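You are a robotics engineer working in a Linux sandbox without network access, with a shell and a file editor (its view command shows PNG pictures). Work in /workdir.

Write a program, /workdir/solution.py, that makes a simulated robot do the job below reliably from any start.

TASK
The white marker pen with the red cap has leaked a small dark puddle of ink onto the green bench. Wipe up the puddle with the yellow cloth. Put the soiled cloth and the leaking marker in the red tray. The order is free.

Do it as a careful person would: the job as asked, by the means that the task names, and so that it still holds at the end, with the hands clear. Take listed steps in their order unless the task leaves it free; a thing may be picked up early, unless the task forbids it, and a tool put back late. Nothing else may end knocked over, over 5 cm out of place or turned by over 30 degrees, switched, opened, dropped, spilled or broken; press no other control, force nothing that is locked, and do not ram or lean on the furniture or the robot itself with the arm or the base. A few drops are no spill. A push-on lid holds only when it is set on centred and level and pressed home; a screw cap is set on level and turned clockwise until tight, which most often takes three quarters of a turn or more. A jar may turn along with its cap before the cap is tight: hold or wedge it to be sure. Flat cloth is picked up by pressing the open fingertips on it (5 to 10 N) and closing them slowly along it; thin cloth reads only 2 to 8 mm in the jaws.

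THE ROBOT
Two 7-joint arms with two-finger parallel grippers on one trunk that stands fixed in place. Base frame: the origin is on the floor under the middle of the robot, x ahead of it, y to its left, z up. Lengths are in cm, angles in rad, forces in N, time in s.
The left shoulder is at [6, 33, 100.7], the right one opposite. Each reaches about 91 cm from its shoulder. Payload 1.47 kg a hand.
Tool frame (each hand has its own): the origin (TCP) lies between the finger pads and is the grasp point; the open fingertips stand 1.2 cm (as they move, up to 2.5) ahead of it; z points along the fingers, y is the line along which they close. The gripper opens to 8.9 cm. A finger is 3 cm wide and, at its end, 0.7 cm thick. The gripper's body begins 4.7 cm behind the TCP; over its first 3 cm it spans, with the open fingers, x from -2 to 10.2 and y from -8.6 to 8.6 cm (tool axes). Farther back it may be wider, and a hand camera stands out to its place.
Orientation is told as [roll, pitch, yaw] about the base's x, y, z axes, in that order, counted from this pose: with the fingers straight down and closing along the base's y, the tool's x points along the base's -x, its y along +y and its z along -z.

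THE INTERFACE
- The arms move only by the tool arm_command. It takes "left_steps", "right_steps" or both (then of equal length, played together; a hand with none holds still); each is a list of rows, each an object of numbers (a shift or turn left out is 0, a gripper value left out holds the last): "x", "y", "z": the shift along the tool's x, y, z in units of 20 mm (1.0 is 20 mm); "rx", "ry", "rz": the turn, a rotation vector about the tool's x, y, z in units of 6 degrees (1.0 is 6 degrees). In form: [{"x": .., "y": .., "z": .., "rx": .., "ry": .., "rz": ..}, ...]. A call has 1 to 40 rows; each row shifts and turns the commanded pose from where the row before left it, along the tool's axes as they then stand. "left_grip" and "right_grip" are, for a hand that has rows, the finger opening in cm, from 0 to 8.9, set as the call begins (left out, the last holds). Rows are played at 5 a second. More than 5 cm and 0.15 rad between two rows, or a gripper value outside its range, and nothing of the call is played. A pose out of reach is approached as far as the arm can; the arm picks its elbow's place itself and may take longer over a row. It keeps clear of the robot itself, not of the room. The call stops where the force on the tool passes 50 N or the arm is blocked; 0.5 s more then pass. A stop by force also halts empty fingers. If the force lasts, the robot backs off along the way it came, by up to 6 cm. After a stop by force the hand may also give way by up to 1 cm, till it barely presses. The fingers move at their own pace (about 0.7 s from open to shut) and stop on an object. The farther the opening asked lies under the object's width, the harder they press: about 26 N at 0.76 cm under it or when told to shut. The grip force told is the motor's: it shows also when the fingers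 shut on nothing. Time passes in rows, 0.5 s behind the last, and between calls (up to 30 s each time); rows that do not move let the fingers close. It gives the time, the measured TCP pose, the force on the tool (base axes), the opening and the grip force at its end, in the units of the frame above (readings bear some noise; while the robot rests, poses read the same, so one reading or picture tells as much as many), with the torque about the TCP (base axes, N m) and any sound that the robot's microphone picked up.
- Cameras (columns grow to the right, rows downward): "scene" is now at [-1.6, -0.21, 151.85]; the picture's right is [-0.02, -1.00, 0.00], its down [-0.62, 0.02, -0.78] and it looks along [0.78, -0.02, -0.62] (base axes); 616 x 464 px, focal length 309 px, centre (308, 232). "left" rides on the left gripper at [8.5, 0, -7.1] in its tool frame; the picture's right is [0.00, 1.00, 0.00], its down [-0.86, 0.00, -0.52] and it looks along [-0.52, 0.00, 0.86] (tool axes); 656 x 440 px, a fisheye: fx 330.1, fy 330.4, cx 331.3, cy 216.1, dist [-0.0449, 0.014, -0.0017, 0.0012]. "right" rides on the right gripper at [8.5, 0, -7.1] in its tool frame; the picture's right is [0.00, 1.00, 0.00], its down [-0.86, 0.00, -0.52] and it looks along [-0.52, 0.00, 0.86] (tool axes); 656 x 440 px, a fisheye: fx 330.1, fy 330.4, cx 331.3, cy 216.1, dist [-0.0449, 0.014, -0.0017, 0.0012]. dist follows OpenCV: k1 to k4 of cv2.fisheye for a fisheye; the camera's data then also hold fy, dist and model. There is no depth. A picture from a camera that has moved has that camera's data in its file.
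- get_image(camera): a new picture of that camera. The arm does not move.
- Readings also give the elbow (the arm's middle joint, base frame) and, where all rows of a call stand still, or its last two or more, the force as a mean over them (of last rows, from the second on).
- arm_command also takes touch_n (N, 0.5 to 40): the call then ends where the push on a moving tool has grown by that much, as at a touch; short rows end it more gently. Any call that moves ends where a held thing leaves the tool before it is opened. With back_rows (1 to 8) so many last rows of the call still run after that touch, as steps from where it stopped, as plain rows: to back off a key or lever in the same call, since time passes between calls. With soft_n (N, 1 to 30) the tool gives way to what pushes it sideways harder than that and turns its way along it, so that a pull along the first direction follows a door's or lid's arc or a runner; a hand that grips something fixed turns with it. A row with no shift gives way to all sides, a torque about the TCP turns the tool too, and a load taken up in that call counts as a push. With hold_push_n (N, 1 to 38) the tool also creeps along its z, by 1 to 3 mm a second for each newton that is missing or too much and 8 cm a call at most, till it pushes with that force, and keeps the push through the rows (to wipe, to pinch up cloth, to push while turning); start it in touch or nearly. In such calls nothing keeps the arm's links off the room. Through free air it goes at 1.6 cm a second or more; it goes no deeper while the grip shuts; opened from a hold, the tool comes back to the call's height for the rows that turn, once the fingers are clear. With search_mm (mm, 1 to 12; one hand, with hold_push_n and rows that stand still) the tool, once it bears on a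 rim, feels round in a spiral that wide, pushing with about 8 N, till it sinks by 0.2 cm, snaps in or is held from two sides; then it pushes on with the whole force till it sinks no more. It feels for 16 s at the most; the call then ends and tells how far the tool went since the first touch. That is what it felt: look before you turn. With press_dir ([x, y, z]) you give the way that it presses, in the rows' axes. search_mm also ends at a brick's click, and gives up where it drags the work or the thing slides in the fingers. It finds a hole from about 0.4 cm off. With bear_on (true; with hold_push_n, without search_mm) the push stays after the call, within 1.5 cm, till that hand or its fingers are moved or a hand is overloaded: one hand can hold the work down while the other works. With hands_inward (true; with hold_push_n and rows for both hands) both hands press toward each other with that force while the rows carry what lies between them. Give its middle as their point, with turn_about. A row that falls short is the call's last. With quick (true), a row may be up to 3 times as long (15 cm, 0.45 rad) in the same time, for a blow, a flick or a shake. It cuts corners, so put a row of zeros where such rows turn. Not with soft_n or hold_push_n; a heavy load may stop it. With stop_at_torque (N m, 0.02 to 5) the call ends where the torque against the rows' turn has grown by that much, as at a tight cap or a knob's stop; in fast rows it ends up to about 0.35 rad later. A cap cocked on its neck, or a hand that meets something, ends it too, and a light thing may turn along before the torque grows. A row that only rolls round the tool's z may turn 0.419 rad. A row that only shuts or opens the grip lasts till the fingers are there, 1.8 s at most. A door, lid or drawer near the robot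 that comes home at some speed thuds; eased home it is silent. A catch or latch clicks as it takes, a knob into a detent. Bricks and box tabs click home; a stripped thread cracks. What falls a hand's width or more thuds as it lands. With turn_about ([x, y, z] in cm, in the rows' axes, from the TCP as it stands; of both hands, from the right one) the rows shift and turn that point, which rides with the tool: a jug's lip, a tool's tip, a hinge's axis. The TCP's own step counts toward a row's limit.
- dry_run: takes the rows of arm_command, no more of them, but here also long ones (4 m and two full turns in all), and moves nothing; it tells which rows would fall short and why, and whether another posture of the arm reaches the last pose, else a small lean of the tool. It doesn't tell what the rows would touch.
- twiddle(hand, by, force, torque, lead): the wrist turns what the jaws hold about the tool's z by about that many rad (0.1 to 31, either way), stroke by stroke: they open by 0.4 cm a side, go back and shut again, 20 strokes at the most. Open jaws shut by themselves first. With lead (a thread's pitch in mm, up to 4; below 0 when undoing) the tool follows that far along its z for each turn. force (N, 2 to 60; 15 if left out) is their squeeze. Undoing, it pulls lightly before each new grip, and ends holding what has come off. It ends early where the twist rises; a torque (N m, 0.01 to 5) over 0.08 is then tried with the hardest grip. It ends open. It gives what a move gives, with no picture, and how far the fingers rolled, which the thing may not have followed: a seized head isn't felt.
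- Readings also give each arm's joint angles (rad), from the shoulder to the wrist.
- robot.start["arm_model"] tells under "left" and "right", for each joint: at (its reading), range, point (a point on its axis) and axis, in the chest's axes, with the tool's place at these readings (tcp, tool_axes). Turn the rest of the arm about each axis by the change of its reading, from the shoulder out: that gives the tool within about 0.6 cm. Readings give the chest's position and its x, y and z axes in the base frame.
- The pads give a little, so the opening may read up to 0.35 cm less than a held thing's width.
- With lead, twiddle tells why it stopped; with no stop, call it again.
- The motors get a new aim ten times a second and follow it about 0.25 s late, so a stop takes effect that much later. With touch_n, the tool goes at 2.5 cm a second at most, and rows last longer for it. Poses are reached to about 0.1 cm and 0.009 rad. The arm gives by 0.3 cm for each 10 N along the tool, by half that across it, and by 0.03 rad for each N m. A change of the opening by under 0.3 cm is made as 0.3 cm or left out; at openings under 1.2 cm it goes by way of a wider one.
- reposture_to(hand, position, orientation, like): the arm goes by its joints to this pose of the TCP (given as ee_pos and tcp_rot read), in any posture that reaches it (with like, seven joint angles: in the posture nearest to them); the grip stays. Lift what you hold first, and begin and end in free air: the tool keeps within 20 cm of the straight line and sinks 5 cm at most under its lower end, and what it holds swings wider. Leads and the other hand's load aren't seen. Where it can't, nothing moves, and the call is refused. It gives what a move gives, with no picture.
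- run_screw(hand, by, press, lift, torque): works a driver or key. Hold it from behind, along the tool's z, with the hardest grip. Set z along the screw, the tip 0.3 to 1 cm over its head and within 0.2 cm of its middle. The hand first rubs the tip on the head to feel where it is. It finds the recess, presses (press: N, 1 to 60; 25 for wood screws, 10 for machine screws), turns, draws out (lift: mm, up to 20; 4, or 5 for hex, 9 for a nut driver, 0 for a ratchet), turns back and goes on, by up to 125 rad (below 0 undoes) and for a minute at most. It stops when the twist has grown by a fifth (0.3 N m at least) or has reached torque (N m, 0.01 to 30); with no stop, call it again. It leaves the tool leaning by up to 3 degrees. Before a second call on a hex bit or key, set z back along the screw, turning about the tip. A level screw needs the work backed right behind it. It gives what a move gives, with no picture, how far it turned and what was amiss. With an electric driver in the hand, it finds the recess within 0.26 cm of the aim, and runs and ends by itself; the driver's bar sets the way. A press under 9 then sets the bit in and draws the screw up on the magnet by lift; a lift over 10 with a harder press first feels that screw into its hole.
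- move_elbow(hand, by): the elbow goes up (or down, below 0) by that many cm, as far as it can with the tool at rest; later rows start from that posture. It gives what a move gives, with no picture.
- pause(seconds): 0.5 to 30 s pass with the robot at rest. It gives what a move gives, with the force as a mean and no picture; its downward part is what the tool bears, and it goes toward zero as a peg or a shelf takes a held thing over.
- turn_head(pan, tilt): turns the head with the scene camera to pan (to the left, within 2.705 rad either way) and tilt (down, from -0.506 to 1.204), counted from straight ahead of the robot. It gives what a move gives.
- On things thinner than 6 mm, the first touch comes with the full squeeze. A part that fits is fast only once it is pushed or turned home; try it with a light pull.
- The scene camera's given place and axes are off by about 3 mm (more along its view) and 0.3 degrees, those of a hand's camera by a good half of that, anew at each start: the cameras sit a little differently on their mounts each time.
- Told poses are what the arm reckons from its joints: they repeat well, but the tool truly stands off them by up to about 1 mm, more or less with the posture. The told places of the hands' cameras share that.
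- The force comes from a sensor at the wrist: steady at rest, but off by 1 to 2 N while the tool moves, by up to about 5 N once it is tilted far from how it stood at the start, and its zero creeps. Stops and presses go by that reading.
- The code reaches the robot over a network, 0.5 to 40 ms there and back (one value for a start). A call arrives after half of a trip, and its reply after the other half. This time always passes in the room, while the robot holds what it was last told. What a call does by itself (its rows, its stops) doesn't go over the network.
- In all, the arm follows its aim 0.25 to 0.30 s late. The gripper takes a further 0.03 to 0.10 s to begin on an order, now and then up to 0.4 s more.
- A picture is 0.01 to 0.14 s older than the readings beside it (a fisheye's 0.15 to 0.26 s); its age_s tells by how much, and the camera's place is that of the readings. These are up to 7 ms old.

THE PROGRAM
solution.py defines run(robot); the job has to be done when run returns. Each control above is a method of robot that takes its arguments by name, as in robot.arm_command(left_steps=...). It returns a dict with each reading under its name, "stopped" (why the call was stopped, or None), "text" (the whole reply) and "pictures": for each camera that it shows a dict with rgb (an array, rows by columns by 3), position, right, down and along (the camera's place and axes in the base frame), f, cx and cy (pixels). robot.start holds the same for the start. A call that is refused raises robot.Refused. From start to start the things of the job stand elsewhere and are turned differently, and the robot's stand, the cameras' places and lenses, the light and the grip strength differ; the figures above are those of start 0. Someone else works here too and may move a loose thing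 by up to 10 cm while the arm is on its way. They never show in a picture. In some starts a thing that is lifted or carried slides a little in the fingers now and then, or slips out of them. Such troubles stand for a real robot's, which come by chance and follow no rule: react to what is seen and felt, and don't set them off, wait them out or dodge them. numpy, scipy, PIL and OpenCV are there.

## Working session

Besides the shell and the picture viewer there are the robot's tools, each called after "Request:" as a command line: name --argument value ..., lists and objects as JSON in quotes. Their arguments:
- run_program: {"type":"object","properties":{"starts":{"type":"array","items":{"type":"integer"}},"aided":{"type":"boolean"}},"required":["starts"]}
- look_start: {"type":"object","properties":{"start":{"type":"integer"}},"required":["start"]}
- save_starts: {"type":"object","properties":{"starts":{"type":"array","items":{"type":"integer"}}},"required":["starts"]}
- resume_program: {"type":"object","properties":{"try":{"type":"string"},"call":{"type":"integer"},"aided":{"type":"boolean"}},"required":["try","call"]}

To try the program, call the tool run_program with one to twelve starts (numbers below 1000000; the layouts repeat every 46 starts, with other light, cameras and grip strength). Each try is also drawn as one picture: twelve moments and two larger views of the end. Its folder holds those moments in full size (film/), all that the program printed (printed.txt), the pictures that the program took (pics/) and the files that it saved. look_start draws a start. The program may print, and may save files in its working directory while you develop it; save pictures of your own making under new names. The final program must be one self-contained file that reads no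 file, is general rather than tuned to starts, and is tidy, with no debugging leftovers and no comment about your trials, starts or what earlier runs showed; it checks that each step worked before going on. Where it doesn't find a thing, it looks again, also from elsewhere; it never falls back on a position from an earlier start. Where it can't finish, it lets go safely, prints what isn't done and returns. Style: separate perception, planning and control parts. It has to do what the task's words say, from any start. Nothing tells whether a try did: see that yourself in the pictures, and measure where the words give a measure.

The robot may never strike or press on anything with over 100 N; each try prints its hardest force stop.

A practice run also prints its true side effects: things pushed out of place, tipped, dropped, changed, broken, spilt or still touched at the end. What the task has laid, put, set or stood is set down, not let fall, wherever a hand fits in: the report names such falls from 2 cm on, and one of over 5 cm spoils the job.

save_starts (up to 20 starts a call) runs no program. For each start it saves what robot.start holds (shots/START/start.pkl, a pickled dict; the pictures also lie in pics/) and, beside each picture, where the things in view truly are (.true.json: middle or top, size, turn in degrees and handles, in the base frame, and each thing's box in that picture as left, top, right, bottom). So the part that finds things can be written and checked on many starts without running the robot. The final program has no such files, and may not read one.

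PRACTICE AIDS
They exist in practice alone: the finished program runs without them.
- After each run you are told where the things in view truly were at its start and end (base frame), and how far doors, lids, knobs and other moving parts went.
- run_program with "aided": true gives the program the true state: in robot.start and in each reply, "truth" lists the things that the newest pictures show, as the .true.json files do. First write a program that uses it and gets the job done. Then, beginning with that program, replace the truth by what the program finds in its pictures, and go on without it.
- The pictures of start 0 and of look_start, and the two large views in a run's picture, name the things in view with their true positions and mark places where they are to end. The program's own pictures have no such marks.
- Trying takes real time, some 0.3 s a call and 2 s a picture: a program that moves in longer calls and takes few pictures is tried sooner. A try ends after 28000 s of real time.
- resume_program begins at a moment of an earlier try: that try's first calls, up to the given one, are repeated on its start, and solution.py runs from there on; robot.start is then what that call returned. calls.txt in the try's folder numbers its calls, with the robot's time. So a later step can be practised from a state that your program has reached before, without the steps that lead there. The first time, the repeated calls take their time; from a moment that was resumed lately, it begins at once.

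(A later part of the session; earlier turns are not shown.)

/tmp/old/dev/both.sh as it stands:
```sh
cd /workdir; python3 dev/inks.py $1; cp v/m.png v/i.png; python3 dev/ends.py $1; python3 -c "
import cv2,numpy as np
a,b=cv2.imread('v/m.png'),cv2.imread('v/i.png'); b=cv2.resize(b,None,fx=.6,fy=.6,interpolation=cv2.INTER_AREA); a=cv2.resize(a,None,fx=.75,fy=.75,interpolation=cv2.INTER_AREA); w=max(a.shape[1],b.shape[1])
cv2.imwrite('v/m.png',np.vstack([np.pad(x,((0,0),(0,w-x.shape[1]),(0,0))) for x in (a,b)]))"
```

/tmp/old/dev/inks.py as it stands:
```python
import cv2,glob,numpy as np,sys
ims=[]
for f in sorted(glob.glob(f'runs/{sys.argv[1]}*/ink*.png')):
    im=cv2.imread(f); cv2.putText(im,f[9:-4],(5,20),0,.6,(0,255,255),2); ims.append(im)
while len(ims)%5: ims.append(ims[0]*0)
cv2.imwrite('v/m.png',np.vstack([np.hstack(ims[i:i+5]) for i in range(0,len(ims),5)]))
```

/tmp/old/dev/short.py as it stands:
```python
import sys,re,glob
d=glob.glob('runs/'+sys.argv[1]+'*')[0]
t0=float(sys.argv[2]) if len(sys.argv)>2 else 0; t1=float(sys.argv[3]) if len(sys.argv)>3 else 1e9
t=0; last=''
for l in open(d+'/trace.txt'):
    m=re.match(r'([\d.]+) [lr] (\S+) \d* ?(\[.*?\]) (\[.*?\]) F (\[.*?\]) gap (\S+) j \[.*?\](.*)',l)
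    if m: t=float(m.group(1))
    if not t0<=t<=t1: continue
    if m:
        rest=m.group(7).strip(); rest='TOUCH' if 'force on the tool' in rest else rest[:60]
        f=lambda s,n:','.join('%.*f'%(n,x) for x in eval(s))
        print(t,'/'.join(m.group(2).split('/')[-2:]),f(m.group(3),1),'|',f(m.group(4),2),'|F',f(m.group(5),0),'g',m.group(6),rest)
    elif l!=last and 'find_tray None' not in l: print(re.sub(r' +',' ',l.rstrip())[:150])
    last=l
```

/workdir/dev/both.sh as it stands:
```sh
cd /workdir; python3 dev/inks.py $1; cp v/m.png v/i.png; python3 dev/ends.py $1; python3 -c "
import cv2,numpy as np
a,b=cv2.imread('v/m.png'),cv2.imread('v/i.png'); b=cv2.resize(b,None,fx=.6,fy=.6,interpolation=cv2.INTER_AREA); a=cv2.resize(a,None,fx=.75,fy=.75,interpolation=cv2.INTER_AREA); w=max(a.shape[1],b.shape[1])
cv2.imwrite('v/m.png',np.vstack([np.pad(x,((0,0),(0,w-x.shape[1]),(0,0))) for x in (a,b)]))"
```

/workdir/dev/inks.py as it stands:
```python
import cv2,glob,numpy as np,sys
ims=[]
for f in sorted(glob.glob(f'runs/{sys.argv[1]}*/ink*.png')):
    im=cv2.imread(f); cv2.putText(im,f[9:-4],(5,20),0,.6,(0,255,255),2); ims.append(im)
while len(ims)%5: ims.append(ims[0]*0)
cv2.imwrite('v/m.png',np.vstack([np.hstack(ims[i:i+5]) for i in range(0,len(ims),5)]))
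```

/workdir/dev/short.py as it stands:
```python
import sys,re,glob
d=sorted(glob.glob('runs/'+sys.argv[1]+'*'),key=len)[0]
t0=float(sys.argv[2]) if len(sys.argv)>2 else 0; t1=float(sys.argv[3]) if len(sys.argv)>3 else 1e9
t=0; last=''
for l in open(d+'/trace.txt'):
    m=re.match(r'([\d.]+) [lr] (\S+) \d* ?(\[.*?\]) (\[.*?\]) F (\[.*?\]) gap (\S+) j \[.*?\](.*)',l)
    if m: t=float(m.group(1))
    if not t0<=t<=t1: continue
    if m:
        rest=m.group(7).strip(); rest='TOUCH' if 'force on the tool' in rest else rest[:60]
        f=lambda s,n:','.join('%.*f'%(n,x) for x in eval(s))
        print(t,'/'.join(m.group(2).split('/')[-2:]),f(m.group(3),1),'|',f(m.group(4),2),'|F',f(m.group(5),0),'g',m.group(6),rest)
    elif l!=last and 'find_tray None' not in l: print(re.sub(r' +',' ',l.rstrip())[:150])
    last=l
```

```bash
cd /workdir; cp -r src keep/src_v5c; bash dev/both.sh 042; for s in 989 1037 1038 1041; do echo == $s; python3 dev/short.py 042_start$s 0 60; done
```

```text
== 989
 > find_bench_height 74.5
 > find_tray [ 81.96 -12.68] 1.0
4.8 travel/move 25.9,61.1,108.7 | 0.00,0.00,1.45 |F -0,0,0 g 8.88 
6.6 r reposture_to [50.03, -25.06, 108.71] [-0.004, 0.002, -0.316] [0.323, -0.103, -0.134, 1.808, -0.016, 1.438, -2.635] None
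8.6 travel/move 66.6,-16.8,98.7 | 0.00,-0.00,-0.33 |F -0,0,1 g 8.88 
 > plan_free_spot [ 64.5 -16.5]
9.7 travel/move 64.4,-16.5,95.5 | 0.00,0.00,-0.23 |F 0,0,0 g 2.95 
10.9 travel/move 64.5,-16.5,86.9 | 0.00,0.00,-0.23 |F -0,0,0 g 2.95 
14.3 touch/feel 64.5,-16.5,79.9 | 0.00,0.00,-0.22 |F -0,0,0 g 2.95 
16.2 touch/feel 64.5,-16.5,78.5 | 0.00,0.00,-0.22 |F -1,-0,0 g 3.0 TOUCH
17.3 touch/feel 64.5,-16.5,78.5 | 0.00,0.00,-0.23 |F -1,0,0 g 2.95 TOUCH
 > plan_free_spot [ 61.5 -10.5]
18.9 travel/move 64.5,-16.4,95.4 | 0.00,0.00,-0.23 |F -0,0,-0 g 2.95 
19.9 travel/move 61.5,-10.5,95.6 | 0.00,-0.00,-0.11 |F 0,-0,0 g 2.95 
21.3 travel/move 61.5,-10.5,86.9 | 0.00,0.00,-0.11 |F -0,0,0 g 2.95 
24.7 touch/feel 61.5,-10.5,79.9 | 0.00,0.00,-0.12 |F 0,0,0 g 2.95 
26.6 touch/feel 61.5,-10.5,78.5 | 0.00,0.00,-0.12 |F -1,0,0 g 2.95 TOUCH
27.7 touch/feel 61.5,-10.5,78.5 | 0.00,0.00,-0.12 |F -1,0,0 g 3.0 TOUCH
 > find_marker [ 70.33 -24.45] 0.6
 > find_cloth [70.53 18.7 ] area 95.812
 > find_cloth [66.52 24.38] area 329.812
 > find_cloth [66.17 23.55] area 328.062
 > find_cloth [64.82 24.8 ] area 224.500
 > find_tray [ 80.07 -12.49] -1.0
30.4 travel/move 61.4,-10.5,97.0 | 0.00,0.00,-0.12 |F -0,0,-1 g 2.95 
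32.8 travel/move 70.4,-24.3,100.2 | -0.01,-0.00,-0.12 |F 0,-0,0 g 8.83 
 > find_marker [ 69.98 -24.49] 1.5
 > find_tray [ 80.07 -12.49] -1.0
 > find_marker [ 69.98 -24.49] 1.5
 > find_tray [ 80.07 -12.49] -1.0
 > plan_marker_grasp [ 65.98 -24.59 78.52] yaw -179 lean [0. 0.] stroke None
40.2 travel/move 66.7,-24.6,97.6 | 0.00,-0.00,-2.65 |F -1,0,0 g 3.04 
41.6 travel/move 66.0,-24.7,97.1 | 0.00,-0.00,-3.12 |F -0,0,1 g 3.04 
42.6 travel/move 66.0,-24.6,91.6 | -0.00,-0.00,-3.12 |F -1,0,0 g 3.04 
 > find_marker [ 69.83 -23.74] 1.8
44.6 come_down/move 66.0,-24.0,86.5 | 0.00,0.00,-3.11 |F 0,-0,0 g 3.04 
48.4 come_down/feel 66.0,-23.8,80.1 | -0.00,0.00,-3.12 |F 0,0,0 g 3.04 TOUCH
49.9 come_down/feel 66.0,-23.9,79.6 | -0.00,0.00,-3.12 |F 0,0,0 g 3.04 TOUCH
50.7 come_down/feel 66.0,-23.9,79.6 | 0.00,0.01,-3.12 |F -1,-0,3 g 3.04 
51.8 come_down/feel 65.9,-23.9,79.6 | 0.00,0.01,-3.12 |F -0,0,1 g 3.04 TOUCH
52.9 come_down/feel 66.0,-23.9,79.6 | 0.00,-0.00,-3.12 |F -1,0,1 g 3.04 TOUCH
!! stow_marker: the hand met something on its way to the marker
55.9 free_hands 66.0,-23.8,97.0 | 0.00,-0.00,-3.12 |F -0,0,0 g 3.04 
56.9 travel/move 69.8,-23.7,100.1 | 0.01,-0.00,-3.11 |F -0,0,-0 g 8.88 
 > find_marker [ 62.91 -20.55] 4.9
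 > find_tray [ 80.07 -12.49] -1.0
 > find_marker [ 62.91 -20.55] 4.9
 > find_tray [ 80.07 -12.49] -1.0
 > plan_marker_grasp [ 62.91 -20.55 78.52] yaw -175 lean [0. 0.] stroke None
59.7 travel/move 62.9,-20.6,97.1 | -0.00,0.01,-3.06 |F -1,0,0 g 2.95 
== 1037
 > find_bench_height 76.75
 > find_tray [ 74.15 -16.83] -1.0
4.8 travel/move 26.0,61.0,108.6 | 0.00,0.01,1.45 |F 0,-0,-0 g 8.88 
6.7 r reposture_to [50.05, -24.98, 108.69] [0.0, 0.004, -0.318] [0.319, -0.103, -0.133, 1.81, -0.012, 1.436, -2.634] None
8.1 travel/move 58.6,-20.5,100.8 | -0.00,-0.00,-0.32 |F 0,0,0 g 8.88 
 > plan_free_spot [ 55.5 -18. ]
9.2 travel/move 55.4,-18.0,97.8 | -0.00,-0.00,-0.21 |F -0,-0,0 g 2.96 
10.3 travel/move 55.4,-17.9,89.1 | 0.01,0.00,-0.20 |F -0,-0,0 g 2.96 
13.7 touch/feel 55.6,-18.1,82.2 | -0.00,0.00,-0.21 |F -0,0,0 g 2.96 
17.1 touch/feel 55.6,-18.0,78.5 | 0.00,0.00,-0.21 |F -0,-0,0 g 2.96 TOUCH
18.1 touch/feel 55.6,-18.0,78.5 | 0.00,0.00,-0.21 |F -0,-0,0 g 2.96 TOUCH
 > find_marker [ 55.87 -29.11] 59.0
 > find_cloth [63.97 16.42] area 170.562
 > find_cloth [61.33 19.78] area 328.188
 > find_cloth [61.52 19.81] area 345.812
 > find_cloth [61.18 19.08] area 285.812
 > find_tray [ 75.13 -16.84] 0.0
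20.9 travel/move 55.5,-18.1,97.1 | 0.00,-0.00,-0.21 |F 0,-0,0 g 2.96 
22.2 travel/move 55.9,-29.1,100.0 | 0.00,-0.00,-0.20 |F 0,0,-0 g 8.88 
 > find_marker [ 55.73 -28.89] 58.7
 > find_tray [ 75.13 -16.84] 0.0
 > find_marker [ 55.73 -28.89] 58.7
 > find_tray [ 75.13 -16.84] 0.0
 > plan_marker_grasp [ 55.73 -28.89 78.52] yaw -121 lean [0. 0.] stroke None
27.8 travel/move 55.7,-28.9,97.1 | -0.01,-0.00,-2.12 |F 0,-0,-0 g 2.96 
28.8 travel/move 55.8,-28.9,91.6 | 0.00,0.00,-2.12 |F -0,-0,-0 g 2.96 
 > find_marker [ 56.05 -29.22] 59.0
30.0 come_down/move 56.1,-29.1,86.6 | 0.00,0.00,-2.11 |F 0,-0,0 g 2.96 
33.5 come_down/feel 56.0,-29.1,79.4 | -0.00,-0.00,-2.12 |F 0,-0,-0 g 2.96 
35.5 come_down/feel 56.1,-29.1,78.5 | -0.00,0.00,-2.12 |F -0,-0,0 g 2.96 TOUCH
36.5 come_down/feel 56.1,-29.1,78.5 | -0.00,0.00,-2.12 |F -1,0,0 g 2.96 TOUCH
37.9 close_on_marker/set_opening 56.2,-29.1,78.5 | -0.00,0.00,-2.12 |F 0,-0,-0 g 0.0 
!! stow_marker: the right hand missed the marker
41.0 free_hands 56.1,-29.2,97.1 | 0.00,0.00,-2.12 |F -0,0,-0 g 3.0 
42.3 travel/move 56.1,-29.2,100.1 | -0.01,-0.00,-2.12 |F -0,0,-0 g 8.88 
 > find_marker None
43.4 travel/move 59.1,-24.8,100.0 | 0.00,0.00,-2.12 |F 0,-0,0 g 8.88 
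 > find_marker [ 57.75 -20.29] 61.2
 > find_marker [ 57.75 -20.29] 61.2
 > plan_marker_grasp [ 57.27 -21.16 78.52] yaw -119 lean [0. 0.] stroke None
46.1 travel/move 57.2,-21.2,97.0 | -0.00,0.00,-2.08 |F -0,0,-0 g 2.96 
47.1 travel/move 57.4,-21.2,91.5 | 0.00,0.00,-2.08 |F 0,0,-0 g 2.96 
 > find_marker [ 57.75 -20.45] 61.1
48.9 come_down/move 57.4,-21.2,86.5 | 0.00,-0.00,-2.07 |F 0,0,-0 g 2.96 
52.4 come_down/feel 57.3,-21.1,79.4 | -0.00,-0.00,-2.07 |F 0,0,-0 g 2.96 
54.3 come_down/feel 57.3,-21.2,78.5 | 0.00,-0.00,-2.07 |F -0,-0,0 g 2.92 TOUCH
55.4 come_down/feel 57.3,-21.2,78.5 | 0.00,-0.00,-2.07 |F -0,-0,0 g 2.92 TOUCH
56.8 close_on_marker/set_opening 57.3,-21.2,78.5 | 0.00,-0.00,-2.07 |F 0,0,0 g 1.68 
 > find_marker_shift 0.5
 > plan_dragging None
 > plan_drawing_out [ 57.32 -21.18 78.83] yaw -119 lean [-0. -0.]
57.8 lift_marker/feel 57.4,-21.2,78.8 | 0.00,-0.00,-2.07 |F 0,-0,-0 g 1.68 
== 1038
 > find_bench_height 76.0
 > find_tray [ 69.42 -22.06] 0.0
5.0 travel/move 26.0,61.0,108.8 | 0.00,-0.00,1.45 |F 0,-0,-0 g 8.88 
6.8 r reposture_to [50.07, -25.01, 108.71] [-0.003, 0.003, -0.323] [0.3, -0.101, -0.113, 1.806, -0.012, 1.44, -2.63] None
8.0 travel/move 53.6,-24.7,100.0 | 0.01,0.00,-0.32 |F -0,0,1 g 8.88 
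 > plan_free_spot [ 51. -25.5]
9.1 travel/move 51.0,-25.5,96.9 | -0.00,-0.00,-0.33 |F -0,-0,0 g 3.04 
10.3 travel/move 51.0,-25.4,88.5 | -0.00,-0.00,-0.34 |F 0,0,0 g 3.04 
13.9 touch/feel 51.0,-25.5,81.4 | 0.01,0.00,-0.34 |F 0,0,-0 g 3.04 
16.9 touch/feel 51.0,-25.4,78.5 | 0.00,0.00,-0.34 |F 0,-0,0 g 3.04 TOUCH
17.9 touch/feel 51.0,-25.4,78.5 | 0.00,0.00,-0.34 |F -0,-0,1 g 3.04 TOUCH
 > find_marker [ 64.76 -38.44] 150.9
 > find_cloth [58.7 11.48] area 177.625
 > find_cloth [56.57 14.14] area 321.125
 > find_cloth [55.88 14.52] area 321.312
 > find_cloth [56.42 15.02] area 324.125
 > find_tray [ 69.43 -22. ] 0.0
20.6 travel/move 51.0,-25.5,97.0 | 0.01,0.00,-0.34 |F 0,-0,-0 g 3.04 
22.4 travel/move 64.9,-38.5,100.0 | 0.00,0.00,-0.59 |F 0,0,0 g 8.88 
 > find_marker [ 64.56 -38.39] 151.1
 > find_tray [ 69.43 -22. ] 0.0
 > find_marker [ 64.56 -38.39] 151.1
 > find_tray [ 69.43 -22. ] 0.0
 > plan_marker_grasp [ 62.81 -37.42 78.47] yaw -29 lean [0. 0.] stroke None
25.1 travel/move 62.7,-37.4,97.1 | -0.01,-0.00,-0.50 |F 0,0,0 g 2.96 
26.1 travel/move 62.9,-37.5,91.4 | 0.00,0.00,-0.51 |F -0,0,0 g 2.96 
 > find_marker [ 64.62 -38.43] 151.0
 > find_tray [ 69.43 -22. ] 0.0
27.9 come_down/move 62.8,-37.4,86.5 | -0.01,-0.00,-0.51 |F -0,0,0 g 2.96 
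31.6 come_down/feel 62.8,-37.4,80.1 | 0.00,0.00,-0.50 |F 0,-0,1 g 2.96 TOUCH
32.6 come_down/feel 62.8,-37.4,80.1 | 0.00,0.00,-0.50 |F 0,-0,1 g 2.96 TOUCH
!! stow_marker: the hand met something on its way to the marker
35.6 free_hands 62.7,-37.5,97.0 | 0.00,0.00,-0.50 |F -0,-0,-0 g 2.96 
36.6 travel/move 64.7,-38.4,100.0 | 0.00,0.00,-0.51 |F 0,-0,-0 g 8.88 
 > find_marker None
38.3 travel/move 53.4,-30.0,100.0 | 0.00,-0.00,-0.51 |F -0,-0,-0 g 8.88 
 > find_marker [ 56.62 -36.91] 153.1
 > find_tray [ 69.43 -22. ] 0.0
 > find_marker [ 56.62 -36.91] 153.1
 > find_tray [ 69.43 -22. ] 0.0
 > plan_marker_grasp [ 55.69 -36.54 78.58] yaw -27 lean [1. 3.] stroke None
41.3 travel/move 55.2,-37.4,97.0 | 0.05,0.00,-0.46 |F 0,-0,0 g 2.96 
42.3 travel/move 55.5,-37.1,91.6 | 0.05,0.00,-0.47 |F -0,0,0 g 2.96 
 > find_marker [ 56.99 -37.06] 153.3
 > find_tray [ 69.43 -22. ] 0.0
44.0 come_down/move 55.6,-36.8,86.6 | 0.06,0.00,-0.47 |F 0,-0,0 g 2.96 
47.6 come_down/feel 55.6,-36.6,79.5 | 0.05,-0.00,-0.47 |F 0,0,0 g 2.96 
49.5 come_down/feel 55.6,-36.5,78.6 | 0.05,-0.00,-0.47 |F 0,-0,1 g 2.96 TOUCH
50.6 come_down/feel 55.6,-36.5,78.6 | 0.05,-0.00,-0.47 |F -0,-0,0 g 3.0 TOUCH
51.8 close_on_marker/set_opening 55.6,-36.5,78.6 | 0.05,-0.00,-0.47 |F -0,-1,0 g 2.0 
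 > find_marker_shift 0.75
 > plan_dragging None
 > plan_drawing_out [ 55.62 -36.48 78.9 ] yaw -27 lean [1. 3.]
52.8 lift_marker/feel 55.6,-36.5,78.8 | 0.05,-0.00,-0.47 |F 0,-0,0 g 2.0 
56.5 lift_marker/feel 55.5,-36.9,86.5 | 0.05,-0.00,-0.47 |F -0,-0,-0 g 2.0 
 > plan_marker_placing [ 68.7 -24.43 79.48] yaw 0 lean [ 0. -20.]
 > plan_low_route [array([ 55.5, -36.9, 86.7]), array([ 68.7, -21.8, 86.6])]
59.2 lay_marker_in_tray/move 68.6,-21.8,86.5 | -0.35,0.00,0.00 |F 0,-0,-0 g 2.0 
 > find_marker_shift 0.25
 > find_tray [ 69.43 -22. ] 0.0
== 1041
 > find_bench_height 76.5
 > find_tray [ 74.24 -16.92] 1.0
5.4 travel/move 26.1,60.9,108.8 | -0.00,0.00,1.45 |F 0,0,-0 g 8.87 
7.1 r reposture_to [49.99, -25.04, 108.62] [0.003, 0.0, -0.323] [0.309, -0.108, -0.122, 1.819, -0.01, 1.429, -2.632] None
8.5 travel/move 58.7,-20.5,100.6 | -0.00,0.00,-0.32 |F -0,-1,1 g 8.87 
 > plan_free_spot [ 55.5 -13.5]
9.8 travel/move 55.4,-13.6,97.3 | -0.01,-0.00,-0.12 |F 0,-0,0 g 2.96 
10.9 travel/move 55.5,-13.4,89.0 | 0.00,0.00,-0.13 |F -0,-0,0 g 2.96 
14.5 touch/feel 55.5,-13.5,82.0 | 0.00,-0.01,-0.12 |F -0,-0,0 g 2.96 
17.8 touch/feel 55.5,-13.5,78.5 | 0.00,-0.01,-0.12 |F -0,-0,1 g 2.96 TOUCH
18.8 touch/feel 55.5,-13.5,78.5 | 0.00,-0.01,-0.12 |F -0,-1,1 g 2.99 TOUCH
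 > find_marker [ 53.82 -26.26] -92.3
 > find_cloth [64.25 16.2 ] area 174.562
 > find_cloth [61.97 19.64] area 338.375
 > find_cloth [61.02 19.87] area 312.938
 > find_cloth [60.65 18.52] area 300.875
 > find_tray [ 75.03 -17.03] 0.0
21.3 travel/move 55.4,-13.6,97.0 | 0.00,-0.00,-0.13 |F 0,0,-0 g 2.96 
22.7 travel/move 53.8,-26.2,100.1 | 0.00,0.00,-0.12 |F -0,0,0 g 8.84 
 > find_marker [ 53.33 -26.18] -92.2
 > find_tray [ 75.03 -17.03] 0.0
 > find_marker [ 53.33 -26.18] -92.2
 > find_tray [ 75.03 -17.03] 0.0
 > plan_marker_grasp [ 53.33 -26.18 78.51] yaw -92 lean [0. 0.] stroke None
27.7 travel/move 53.4,-26.2,97.1 | -0.00,0.00,-1.61 |F -0,-0,0 g 3.04 
28.6 travel/move 53.4,-26.2,91.6 | -0.00,0.00,-1.61 |F 0,-0,1 g 3.04 
 > find_marker [ 53.7 -26.41] -92.5
30.4 come_down/move 53.7,-26.2,86.4 | 0.00,0.00,-1.61 |F -0,-0,0 g 3.04 
33.8 come_down/feel 53.7,-26.2,79.6 | 0.00,0.00,-1.61 |F -0,-0,0 g 3.04 
36.0 come_down/feel 53.8,-26.2,78.5 | 0.00,0.00,-1.61 |F 0,-0,1 g 3.04 TOUCH
37.1 come_down/feel 53.8,-26.2,78.5 | 0.00,0.00,-1.61 |F -1,-0,1 g 2.99 TOUCH
38.5 close_on_marker/set_opening 53.8,-26.2,78.5 | 0.00,0.00,-1.61 |F -0,0,0 g 0.0 
!! stow_marker: the right hand missed the marker
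41.6 free_hands 53.6,-26.2,97.1 | 0.00,0.00,-1.61 |F -0,0,0 g 2.99 
43.0 travel/move 53.7,-26.4,100.1 | 0.01,0.00,-1.61 |F 0,-0,0 g 8.87 
 > find_marker [ 53.43 -36.42] -92.3
 > find_tray [ 75.03 -17.03] 0.0
45.0 travel/move 53.5,-36.4,100.0 | -0.00,0.00,-1.61 |F -0,-0,0 g 8.87 
 > find_marker [ 53.5 -36.39] -92.3
 > plan_marker_grasp [ 53.54 -35.4 78.51] yaw -92 lean [0. 0.] stroke None
46.7 travel/move 53.6,-35.4,97.1 | -0.00,0.00,-1.61 |F -0,0,1 g 2.96 
47.7 travel/move 53.5,-35.4,91.5 | 0.00,0.00,-1.61 |F -0,-0,0 g 2.96 
 > find_marker [ 53.61 -36.29] -92.3
48.9 come_down/move 53.6,-35.4,86.6 | 0.00,0.00,-1.61 |F 0,0,0 g 2.96 
52.5 come_down/feel 53.6,-35.5,79.4 | 0.00,0.00,-1.61 |F 0,-0,0 g 2.96 
54.4 come_down/feel 53.7,-35.5,78.5 | 0.00,0.00,-1.61 |F 0,-0,1 g 2.96 TOUCH
55.5 come_down/feel 53.7,-35.5,78.5 | 0.00,0.00,-1.61 |F -0,0,1 g 2.96 TOUCH
56.9 close_on_marker/set_opening 53.7,-35.5,78.5 | 0.00,-0.01,-1.61 |F 0,-0,2 g 1.65 
 > find_marker_shift -0.25
 > plan_dragging None
 > plan_drawing_out [ 53.7 -35.46 78.85] yaw -92 lean [-0. -0.]
57.8 lift_marker/feel 53.7,-35.5,78.7 | -0.00,-0.01,-1.61 |F -0,0,-0 g 1.65 
```

View /workdir/v/m.png

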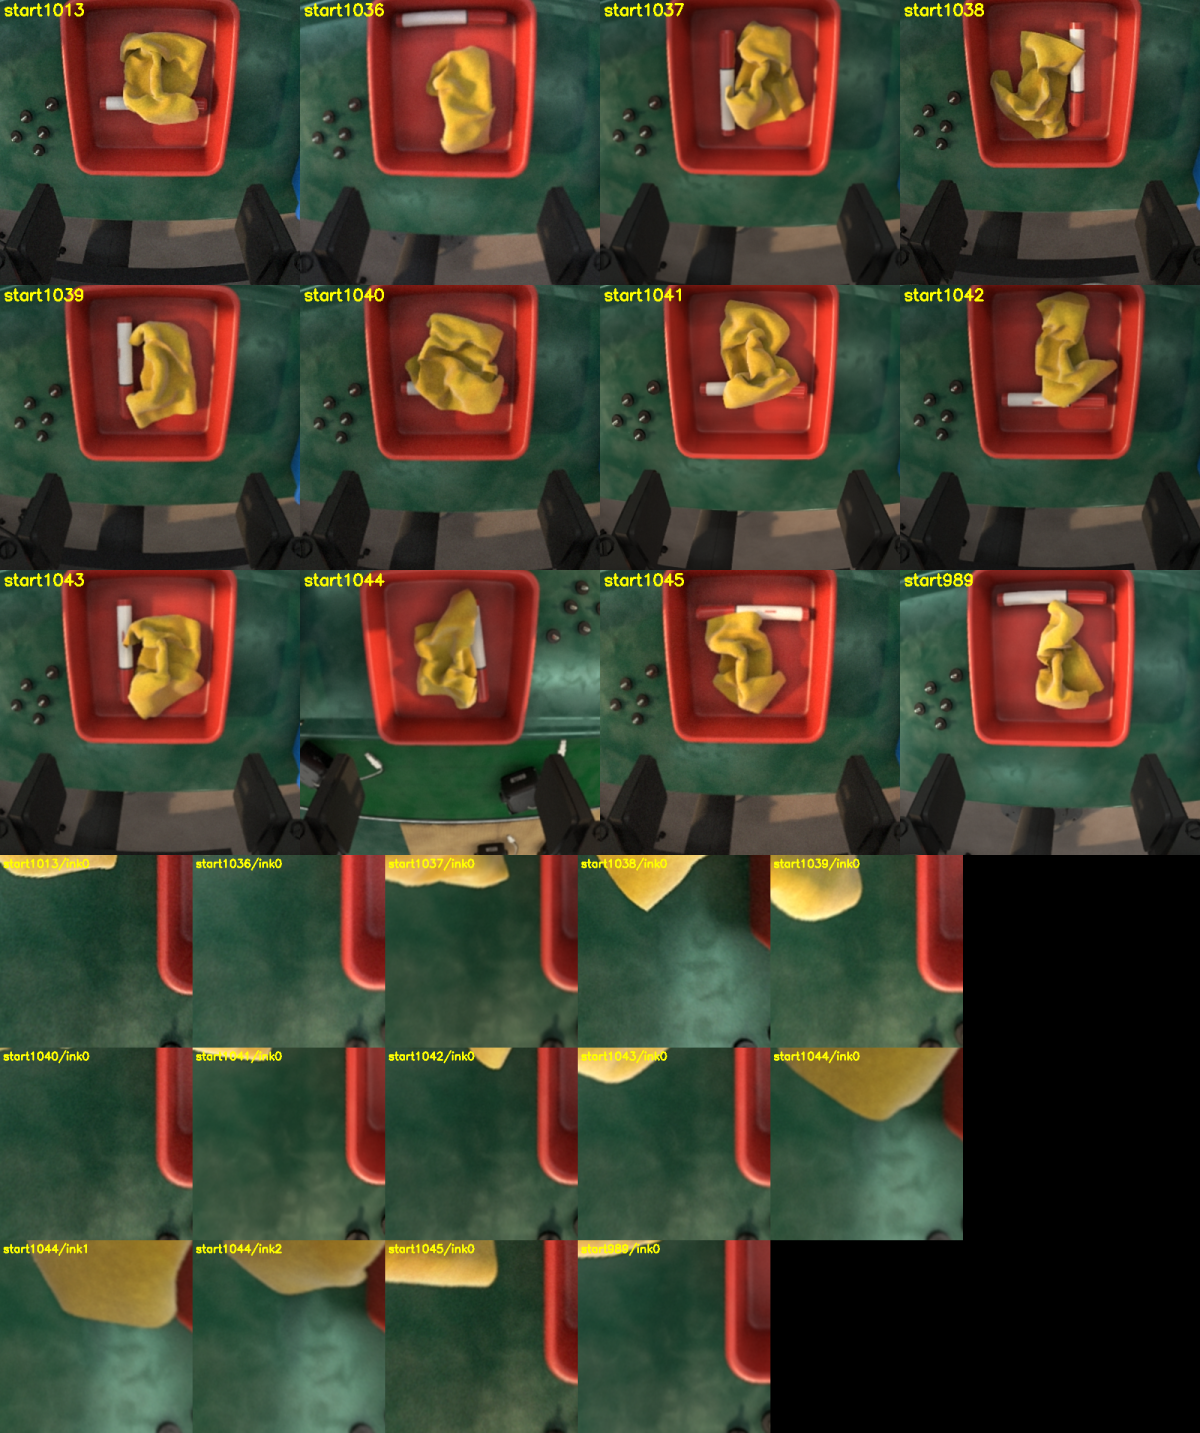

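Request:
run_program --starts '[1380,1381,1382,1383,1384,1385,1386,1387,1388,1389,1390,1391]'

```text
start 1380: the program ran to its end; ended at 174 s after 92 calls; force stops 0; side effects: none; picture: runs/043_start1380/film.png
truly, at the start (base frame, cm): cleaning cloth middle [61.8, 19.8, 76.1], its own corners [[51.7, 27.8, 76.1], [53.7, 10.2, 76.1], [71.3, 12.0, 76.1], [69.4, 29.6, 76.1]], 100% lying open; reject tray middle [75.0, -17.0, 78.7], turned 0.0 degrees; marker pen middle [68.7, -30.8, 76.9], turned -173.0 degrees; lamp bracket middle [60.4, -49.9, 89.6], turned 83.0 degrees; lamp bracket middle [62.2, -45.6, 84.6], turned 112.0 degrees; lamp bracket middle [63.2, -48.1, 90.0], turned 85.0 degrees; lamp bracket middle [60.6, -46.2, 83.1], turned -26.0 degrees; lamp bracket middle [64.6, -45.7, 87.4], turned -99.0 degrees; lamp bracket middle [60.5, -48.9, 84.1], turned -45.0 degrees; lamp bracket middle [65.8, -46.9, 84.1], turned 6.0 degrees; lamp bracket middle [61.5, -53.4, 86.0], turned -24.0 degrees; lamp bracket middle [60.4, -53.8, 85.3], turned -117.0 degrees; lamp bracket middle [63.3, -46.5, 79.9], turned 26.0 degrees; lamp bracket middle [67.5, -44.6, 81.4], turned 176.0 degrees; lamp bracket middle [62.1, -48.1, 77.8], turned -88.0 degrees; lamp bracket middle [72.6, -43.4, 87.5], turned -123.0 degrees
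truly, at the end (base frame, cm): 
done

start 1381: the program ran to its end; ended at 150 s after 82 calls; force stops 0; side effects: none; picture: runs/043_start1381/film.png
truly, at the start (base frame, cm): cleaning cloth middle [56.8, 19.8, 76.1], its own corners [[46.7, 27.8, 76.1], [48.7, 10.2, 76.1], [66.3, 12.0, 76.1], [64.4, 29.6, 76.1]], 100% lying open; reject tray middle [70.0, -17.0, 78.7], turned 0.0 degrees; marker pen middle [64.4, -34.5, 76.9], turned -173.0 degrees; lamp bracket middle [58.2, -48.1, 90.0], turned 85.0 degrees; lamp bracket middle [57.2, -45.6, 84.6], turned 112.0 degrees; lamp bracket middle [59.6, -45.7, 87.4], turned -99.0 degrees; lamp bracket middle [55.4, -49.9, 89.6], turned 83.0 degrees; lamp bracket middle [55.6, -46.2, 83.1], turned -26.0 degrees; lamp bracket middle [55.5, -48.9, 84.1], turned -45.0 degrees; lamp bracket middle [60.8, -46.9, 84.1], turned 6.0 degrees; lamp bracket middle [67.6, -43.4, 87.5], turned -123.0 degrees; lamp bracket middle [62.5, -44.6, 81.4], turned 176.0 degrees; lamp bracket middle [56.5, -53.4, 86.0], turned -24.0 degrees; lamp bracket middle [58.3, -46.5, 79.9], turned 26.0 degrees; lamp bracket middle [68.9, -45.8, 88.7], turned -76.0 degrees; lamp bracket middle [64.3, -47.5, 84.7], turned -33.0 degrees
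truly, at the end (base frame, cm): 
done

start 1382: the program ran to its end; ended at 148 s after 77 calls; force stops 0; side effects: none; picture: runs/043_start1382/film.png
truly, at the start (base frame, cm): 
truly, at the end (base frame, cm): 
done

start 1383: the program ran to its end; ended at 182 s after 109 calls; force stops 0; side effects: none; picture: runs/043_start1383/film.png
truly, at the start (base frame, cm): cleaning cloth middle [61.8, 24.8, 76.1], its own corners [[51.7, 32.8, 76.1], [53.7, 15.2, 76.1], [71.3, 17.0, 76.1], [69.4, 34.6, 76.1]], 100% lying open; reject tray middle [75.0, -12.0, 78.7], turned 0.0 degrees; marker pen middle [67.4, -28.1, 76.9], turned -19.0 degrees; lamp bracket middle [62.2, -40.6, 84.6], turned 112.0 degrees; lamp bracket middle [63.2, -43.1, 90.0], turned 85.0 degrees; lamp bracket middle [60.4, -44.9, 89.6], turned 83.0 degrees; lamp bracket middle [64.6, -40.7, 87.4], turned -99.0 degrees; lamp bracket middle [60.6, -41.2, 83.1], turned -26.0 degrees; lamp bracket middle [60.5, -43.9, 84.1], turned -45.0 degrees; lamp bracket middle [65.8, -41.9, 84.1], turned 6.0 degrees; lamp bracket middle [67.5, -39.6, 81.4], turned 176.0 degrees; lamp bracket middle [61.5, -48.4, 86.0], turned -24.0 degrees; lamp bracket middle [63.3, -41.5, 79.9], turned 26.0 degrees; lamp bracket middle [72.6, -38.4, 87.5], turned -123.0 degrees; lamp bracket middle [60.4, -48.8, 85.3], turned -117.0 degrees; lamp bracket middle [62.1, -43.1, 77.8], turned -88.0 degrees
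truly, at the end (base frame, cm): 
stow_marker: the right hand missed the marker
done

start 1384: the program ran to its end; ended at 143 s after 79 calls; force stops 0; side effects: none; picture: runs/043_start1384/film.png
truly, at the start (base frame, cm): 
truly, at the end (base frame, cm): 
done

start 1385: the program ran to its end; ended at 142 s after 77 calls; force stops 0; side effects: none; picture: runs/043_start1385/film.png
truly, at the start (base frame, cm): 
truly, at the end (base frame, cm): 
done

start 1386: the program ran to its end; ended at 144 s after 81 calls; force stops 0; side effects: none; picture: runs/043_start1386/film.png
truly, at the start (base frame, cm): cleaning cloth middle [61.8, 19.8, 76.1], its own corners [[51.7, 27.8, 76.1], [53.7, 10.2, 76.1], [71.3, 12.0, 76.1], [69.4, 29.6, 76.1]], 100% lying open; reject tray middle [75.0, -17.0, 78.7], turned 0.0 degrees; marker pen middle [59.5, -29.5, 76.9], turned -85.0 degrees; lamp bracket middle [62.2, -45.6, 84.6], turned 112.0 degrees; lamp bracket middle [60.4, -49.9, 89.6], turned 83.0 degrees; lamp bracket middle [63.2, -48.1, 90.0], turned 85.0 degrees; lamp bracket middle [64.6, -45.7, 87.4], turned -99.0 degrees; lamp bracket middle [60.6, -46.2, 83.1], turned -26.0 degrees; lamp bracket middle [60.5, -48.9, 84.1], turned -45.0 degrees; lamp bracket middle [65.8, -46.9, 84.1], turned 6.0 degrees; lamp bracket middle [61.5, -53.4, 86.0], turned -24.0 degrees; lamp bracket middle [67.5, -44.6, 81.4], turned 176.0 degrees; lamp bracket middle [63.3, -46.5, 79.9], turned 26.0 degrees; lamp bracket middle [60.4, -53.8, 85.3], turned -117.0 degrees; lamp bracket middle [72.6, -43.4, 87.5], turned -123.0 degrees; lamp bracket middle [62.1, -48.1, 77.8], turned -88.0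 degrees
truly, at the end (base frame, cm): 
done

start 1387: the program ran to its end; ended at 144 s after 77 calls; force stops 0; side effects: none; picture: runs/043_start1387/film.png
truly, at the start (base frame, cm): cleaning cloth middle [66.8, 19.8, 76.1], its own corners [[56.7, 27.8, 76.1], [58.7, 10.2, 76.1], [76.3, 12.0, 76.1], [74.4, 29.6, 76.1]], 100% lying open; reject tray middle [78.5, -17.4, 78.7], turned 87.0 degrees; marker pen middle [59.7, -27.5, 76.9], turned 133.0 degrees
truly, at the end (base frame, cm): 
done

start 1388: the program ran to its end; ended at 163 s after 94 calls; force stops 0; side effects: none; picture: runs/043_start1388/film.png
truly, at the start (base frame, cm): cleaning cloth middle [66.8, 19.8, 76.1], its own corners [[56.7, 27.8, 76.1], [58.7, 10.2, 76.1], [76.3, 12.0, 76.1], [74.4, 29.6, 76.1]], 100% lying open; reject tray middle [80.0, -17.0, 78.7], turned 0.0 degrees; marker pen middle [64.2, -25.6, 76.9], turned 94.0 degrees; lamp bracket middle [65.4, -49.9, 89.6], turned 83.0 degrees; lamp bracket middle [68.2, -48.1, 90.0], turned 85.0 degrees; lamp bracket middle [67.2, -45.6, 84.6], turned 112.0 degrees; lamp bracket middle [65.5, -48.9, 84.1], turned -45.0 degrees; lamp bracket middle [69.6, -45.7, 87.4], turned -99.0 degrees; lamp bracket middle [65.6, -46.2, 83.1], turned -26.0 degrees; thumb screw middle [69.8, 0.5, 76.8], turned -10.0 degrees; thumb screw middle [72.2, 4.2, 76.8], turned 170.0 degrees; lamp bracket middle [66.5, -53.4, 86.0], turned -24.0 degrees; lamp bracket middle [65.4, -53.8, 85.3], turned -117.0 degrees; lamp bracket middle [70.8, -46.9, 84.1], turned 6.0 degrees; belt speed dial middle [73.6, 39.8, 82.9], turned to 0.0 degrees (shut -45.0, open 45.0); lamp bracket middle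 [68.3, -46.5, 79.9], turned 26.0 degrees
truly, at the end (base frame, cm): 
truly, parts that move: belt speed dial turns from -45 (shut) to 45 (open) degrees: 0 at the start, 0 to 0 on the way, 0 at the end
done

start 1389: the program ran to its end; ended at 206 s after 105 calls; force stops 0; side effects: none; picture: runs/043_start1389/film.png
truly, at the start (base frame, cm): cleaning cloth middle [56.8, 19.8, 76.1], its own corners [[46.7, 27.8, 76.1], [48.7, 10.2, 76.1], [66.3, 12.0, 76.1], [64.4, 29.6, 76.1]], 100% lying open; reject tray middle [70.0, -17.0, 78.7], turned 0.0 degrees; marker pen middle [52.0, -32.0, 76.9], turned -20.0 degrees; lamp bracket middle [57.2, -45.6, 84.6], turned 112.0 degrees; lamp bracket middle [58.2, -48.1, 90.0], turned 85.0 degrees; lamp bracket middle [55.4, -49.9, 89.6], turned 83.0 degrees; lamp bracket middle [59.6, -45.7, 87.4], turned -99.0 degrees; lamp bracket middle [55.6, -46.2, 83.1], turned -26.0 degrees; lamp bracket middle [55.5, -48.9, 84.1], turned -45.0 degrees; lamp bracket middle [60.8, -46.9, 84.1], turned 6.0 degrees; lamp bracket middle [62.5, -44.6, 81.4], turned 176.0 degrees; lamp bracket middle [67.6, -43.4, 87.5], turned -123.0 degrees; lamp bracket middle [56.5, -53.4, 86.0], turned -24.0 degrees; lamp bracket middle [58.3, -46.5, 79.9], turned 26.0 degrees; lamp bracket middle [55.4, -53.8, 85.3], turned -117.0 degrees; lamp bracket middle [57.1, -48.1, 77.8], turned -88.0 degrees
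truly, at the end (base frame, cm): 
done

start 1390: the program ran to its end; ended at 200 s after 112 calls; force stops 0; side effects: none; picture: runs/043_start1390/film.png
truly, at the start (base frame, cm): 
truly, at the end (base frame, cm): 
done

start 1391: the program ran to its end; ended at 149 s after 80 calls; force stops 0; side effects: none; picture: runs/043_start1391/film.png
truly, at the start (base frame, cm): cleaning cloth middle [66.8, 14.8, 76.1], its own corners [[56.7, 22.8, 76.1], [58.7, 5.2, 76.1], [76.3, 7.0, 76.1], [74.4, 24.6, 76.1]], 100% lying open; reject tray middle [80.0, -22.0, 78.7], turned 0.0 degrees; marker pen middle [61.6, -29.0, 76.9], turned 128.0 degrees; lamp bracket middle [65.4, -54.9, 89.6], turned 83.0 degrees; lamp bracket middle [67.2, -50.6, 84.6], turned 112.0 degrees; lamp bracket middle [68.2, -53.1, 90.0], turned 85.0 degrees; lamp bracket middle [65.6, -51.2, 83.1], turned -26.0 degrees; lamp bracket middle [65.5, -53.9, 84.1], turned -45.0 degrees; lamp bracket middle [69.6, -50.7, 87.4], turned -99.0 degrees; lamp bracket middle [66.5, -58.4, 86.0], turned -24.0 degrees; lamp bracket middle [65.4, -58.8, 85.3], turned -117.0 degrees; lamp bracket middle [70.8, -51.9, 84.1], turned 6.0 degrees; lamp bracket middle [68.3, -51.5, 79.9], turned 26.0 degrees; lamp bracket middle [67.1, -53.1, 77.8], turned -88.0 degrees; lamp bracket middle [72.5, -49.6, 81.4], turned 176.0 degrees; lamp bracket middle [77.6, -48.4, 87.5], turned -123.0 degrees
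truly, at the end (base frame, cm): 
done
```

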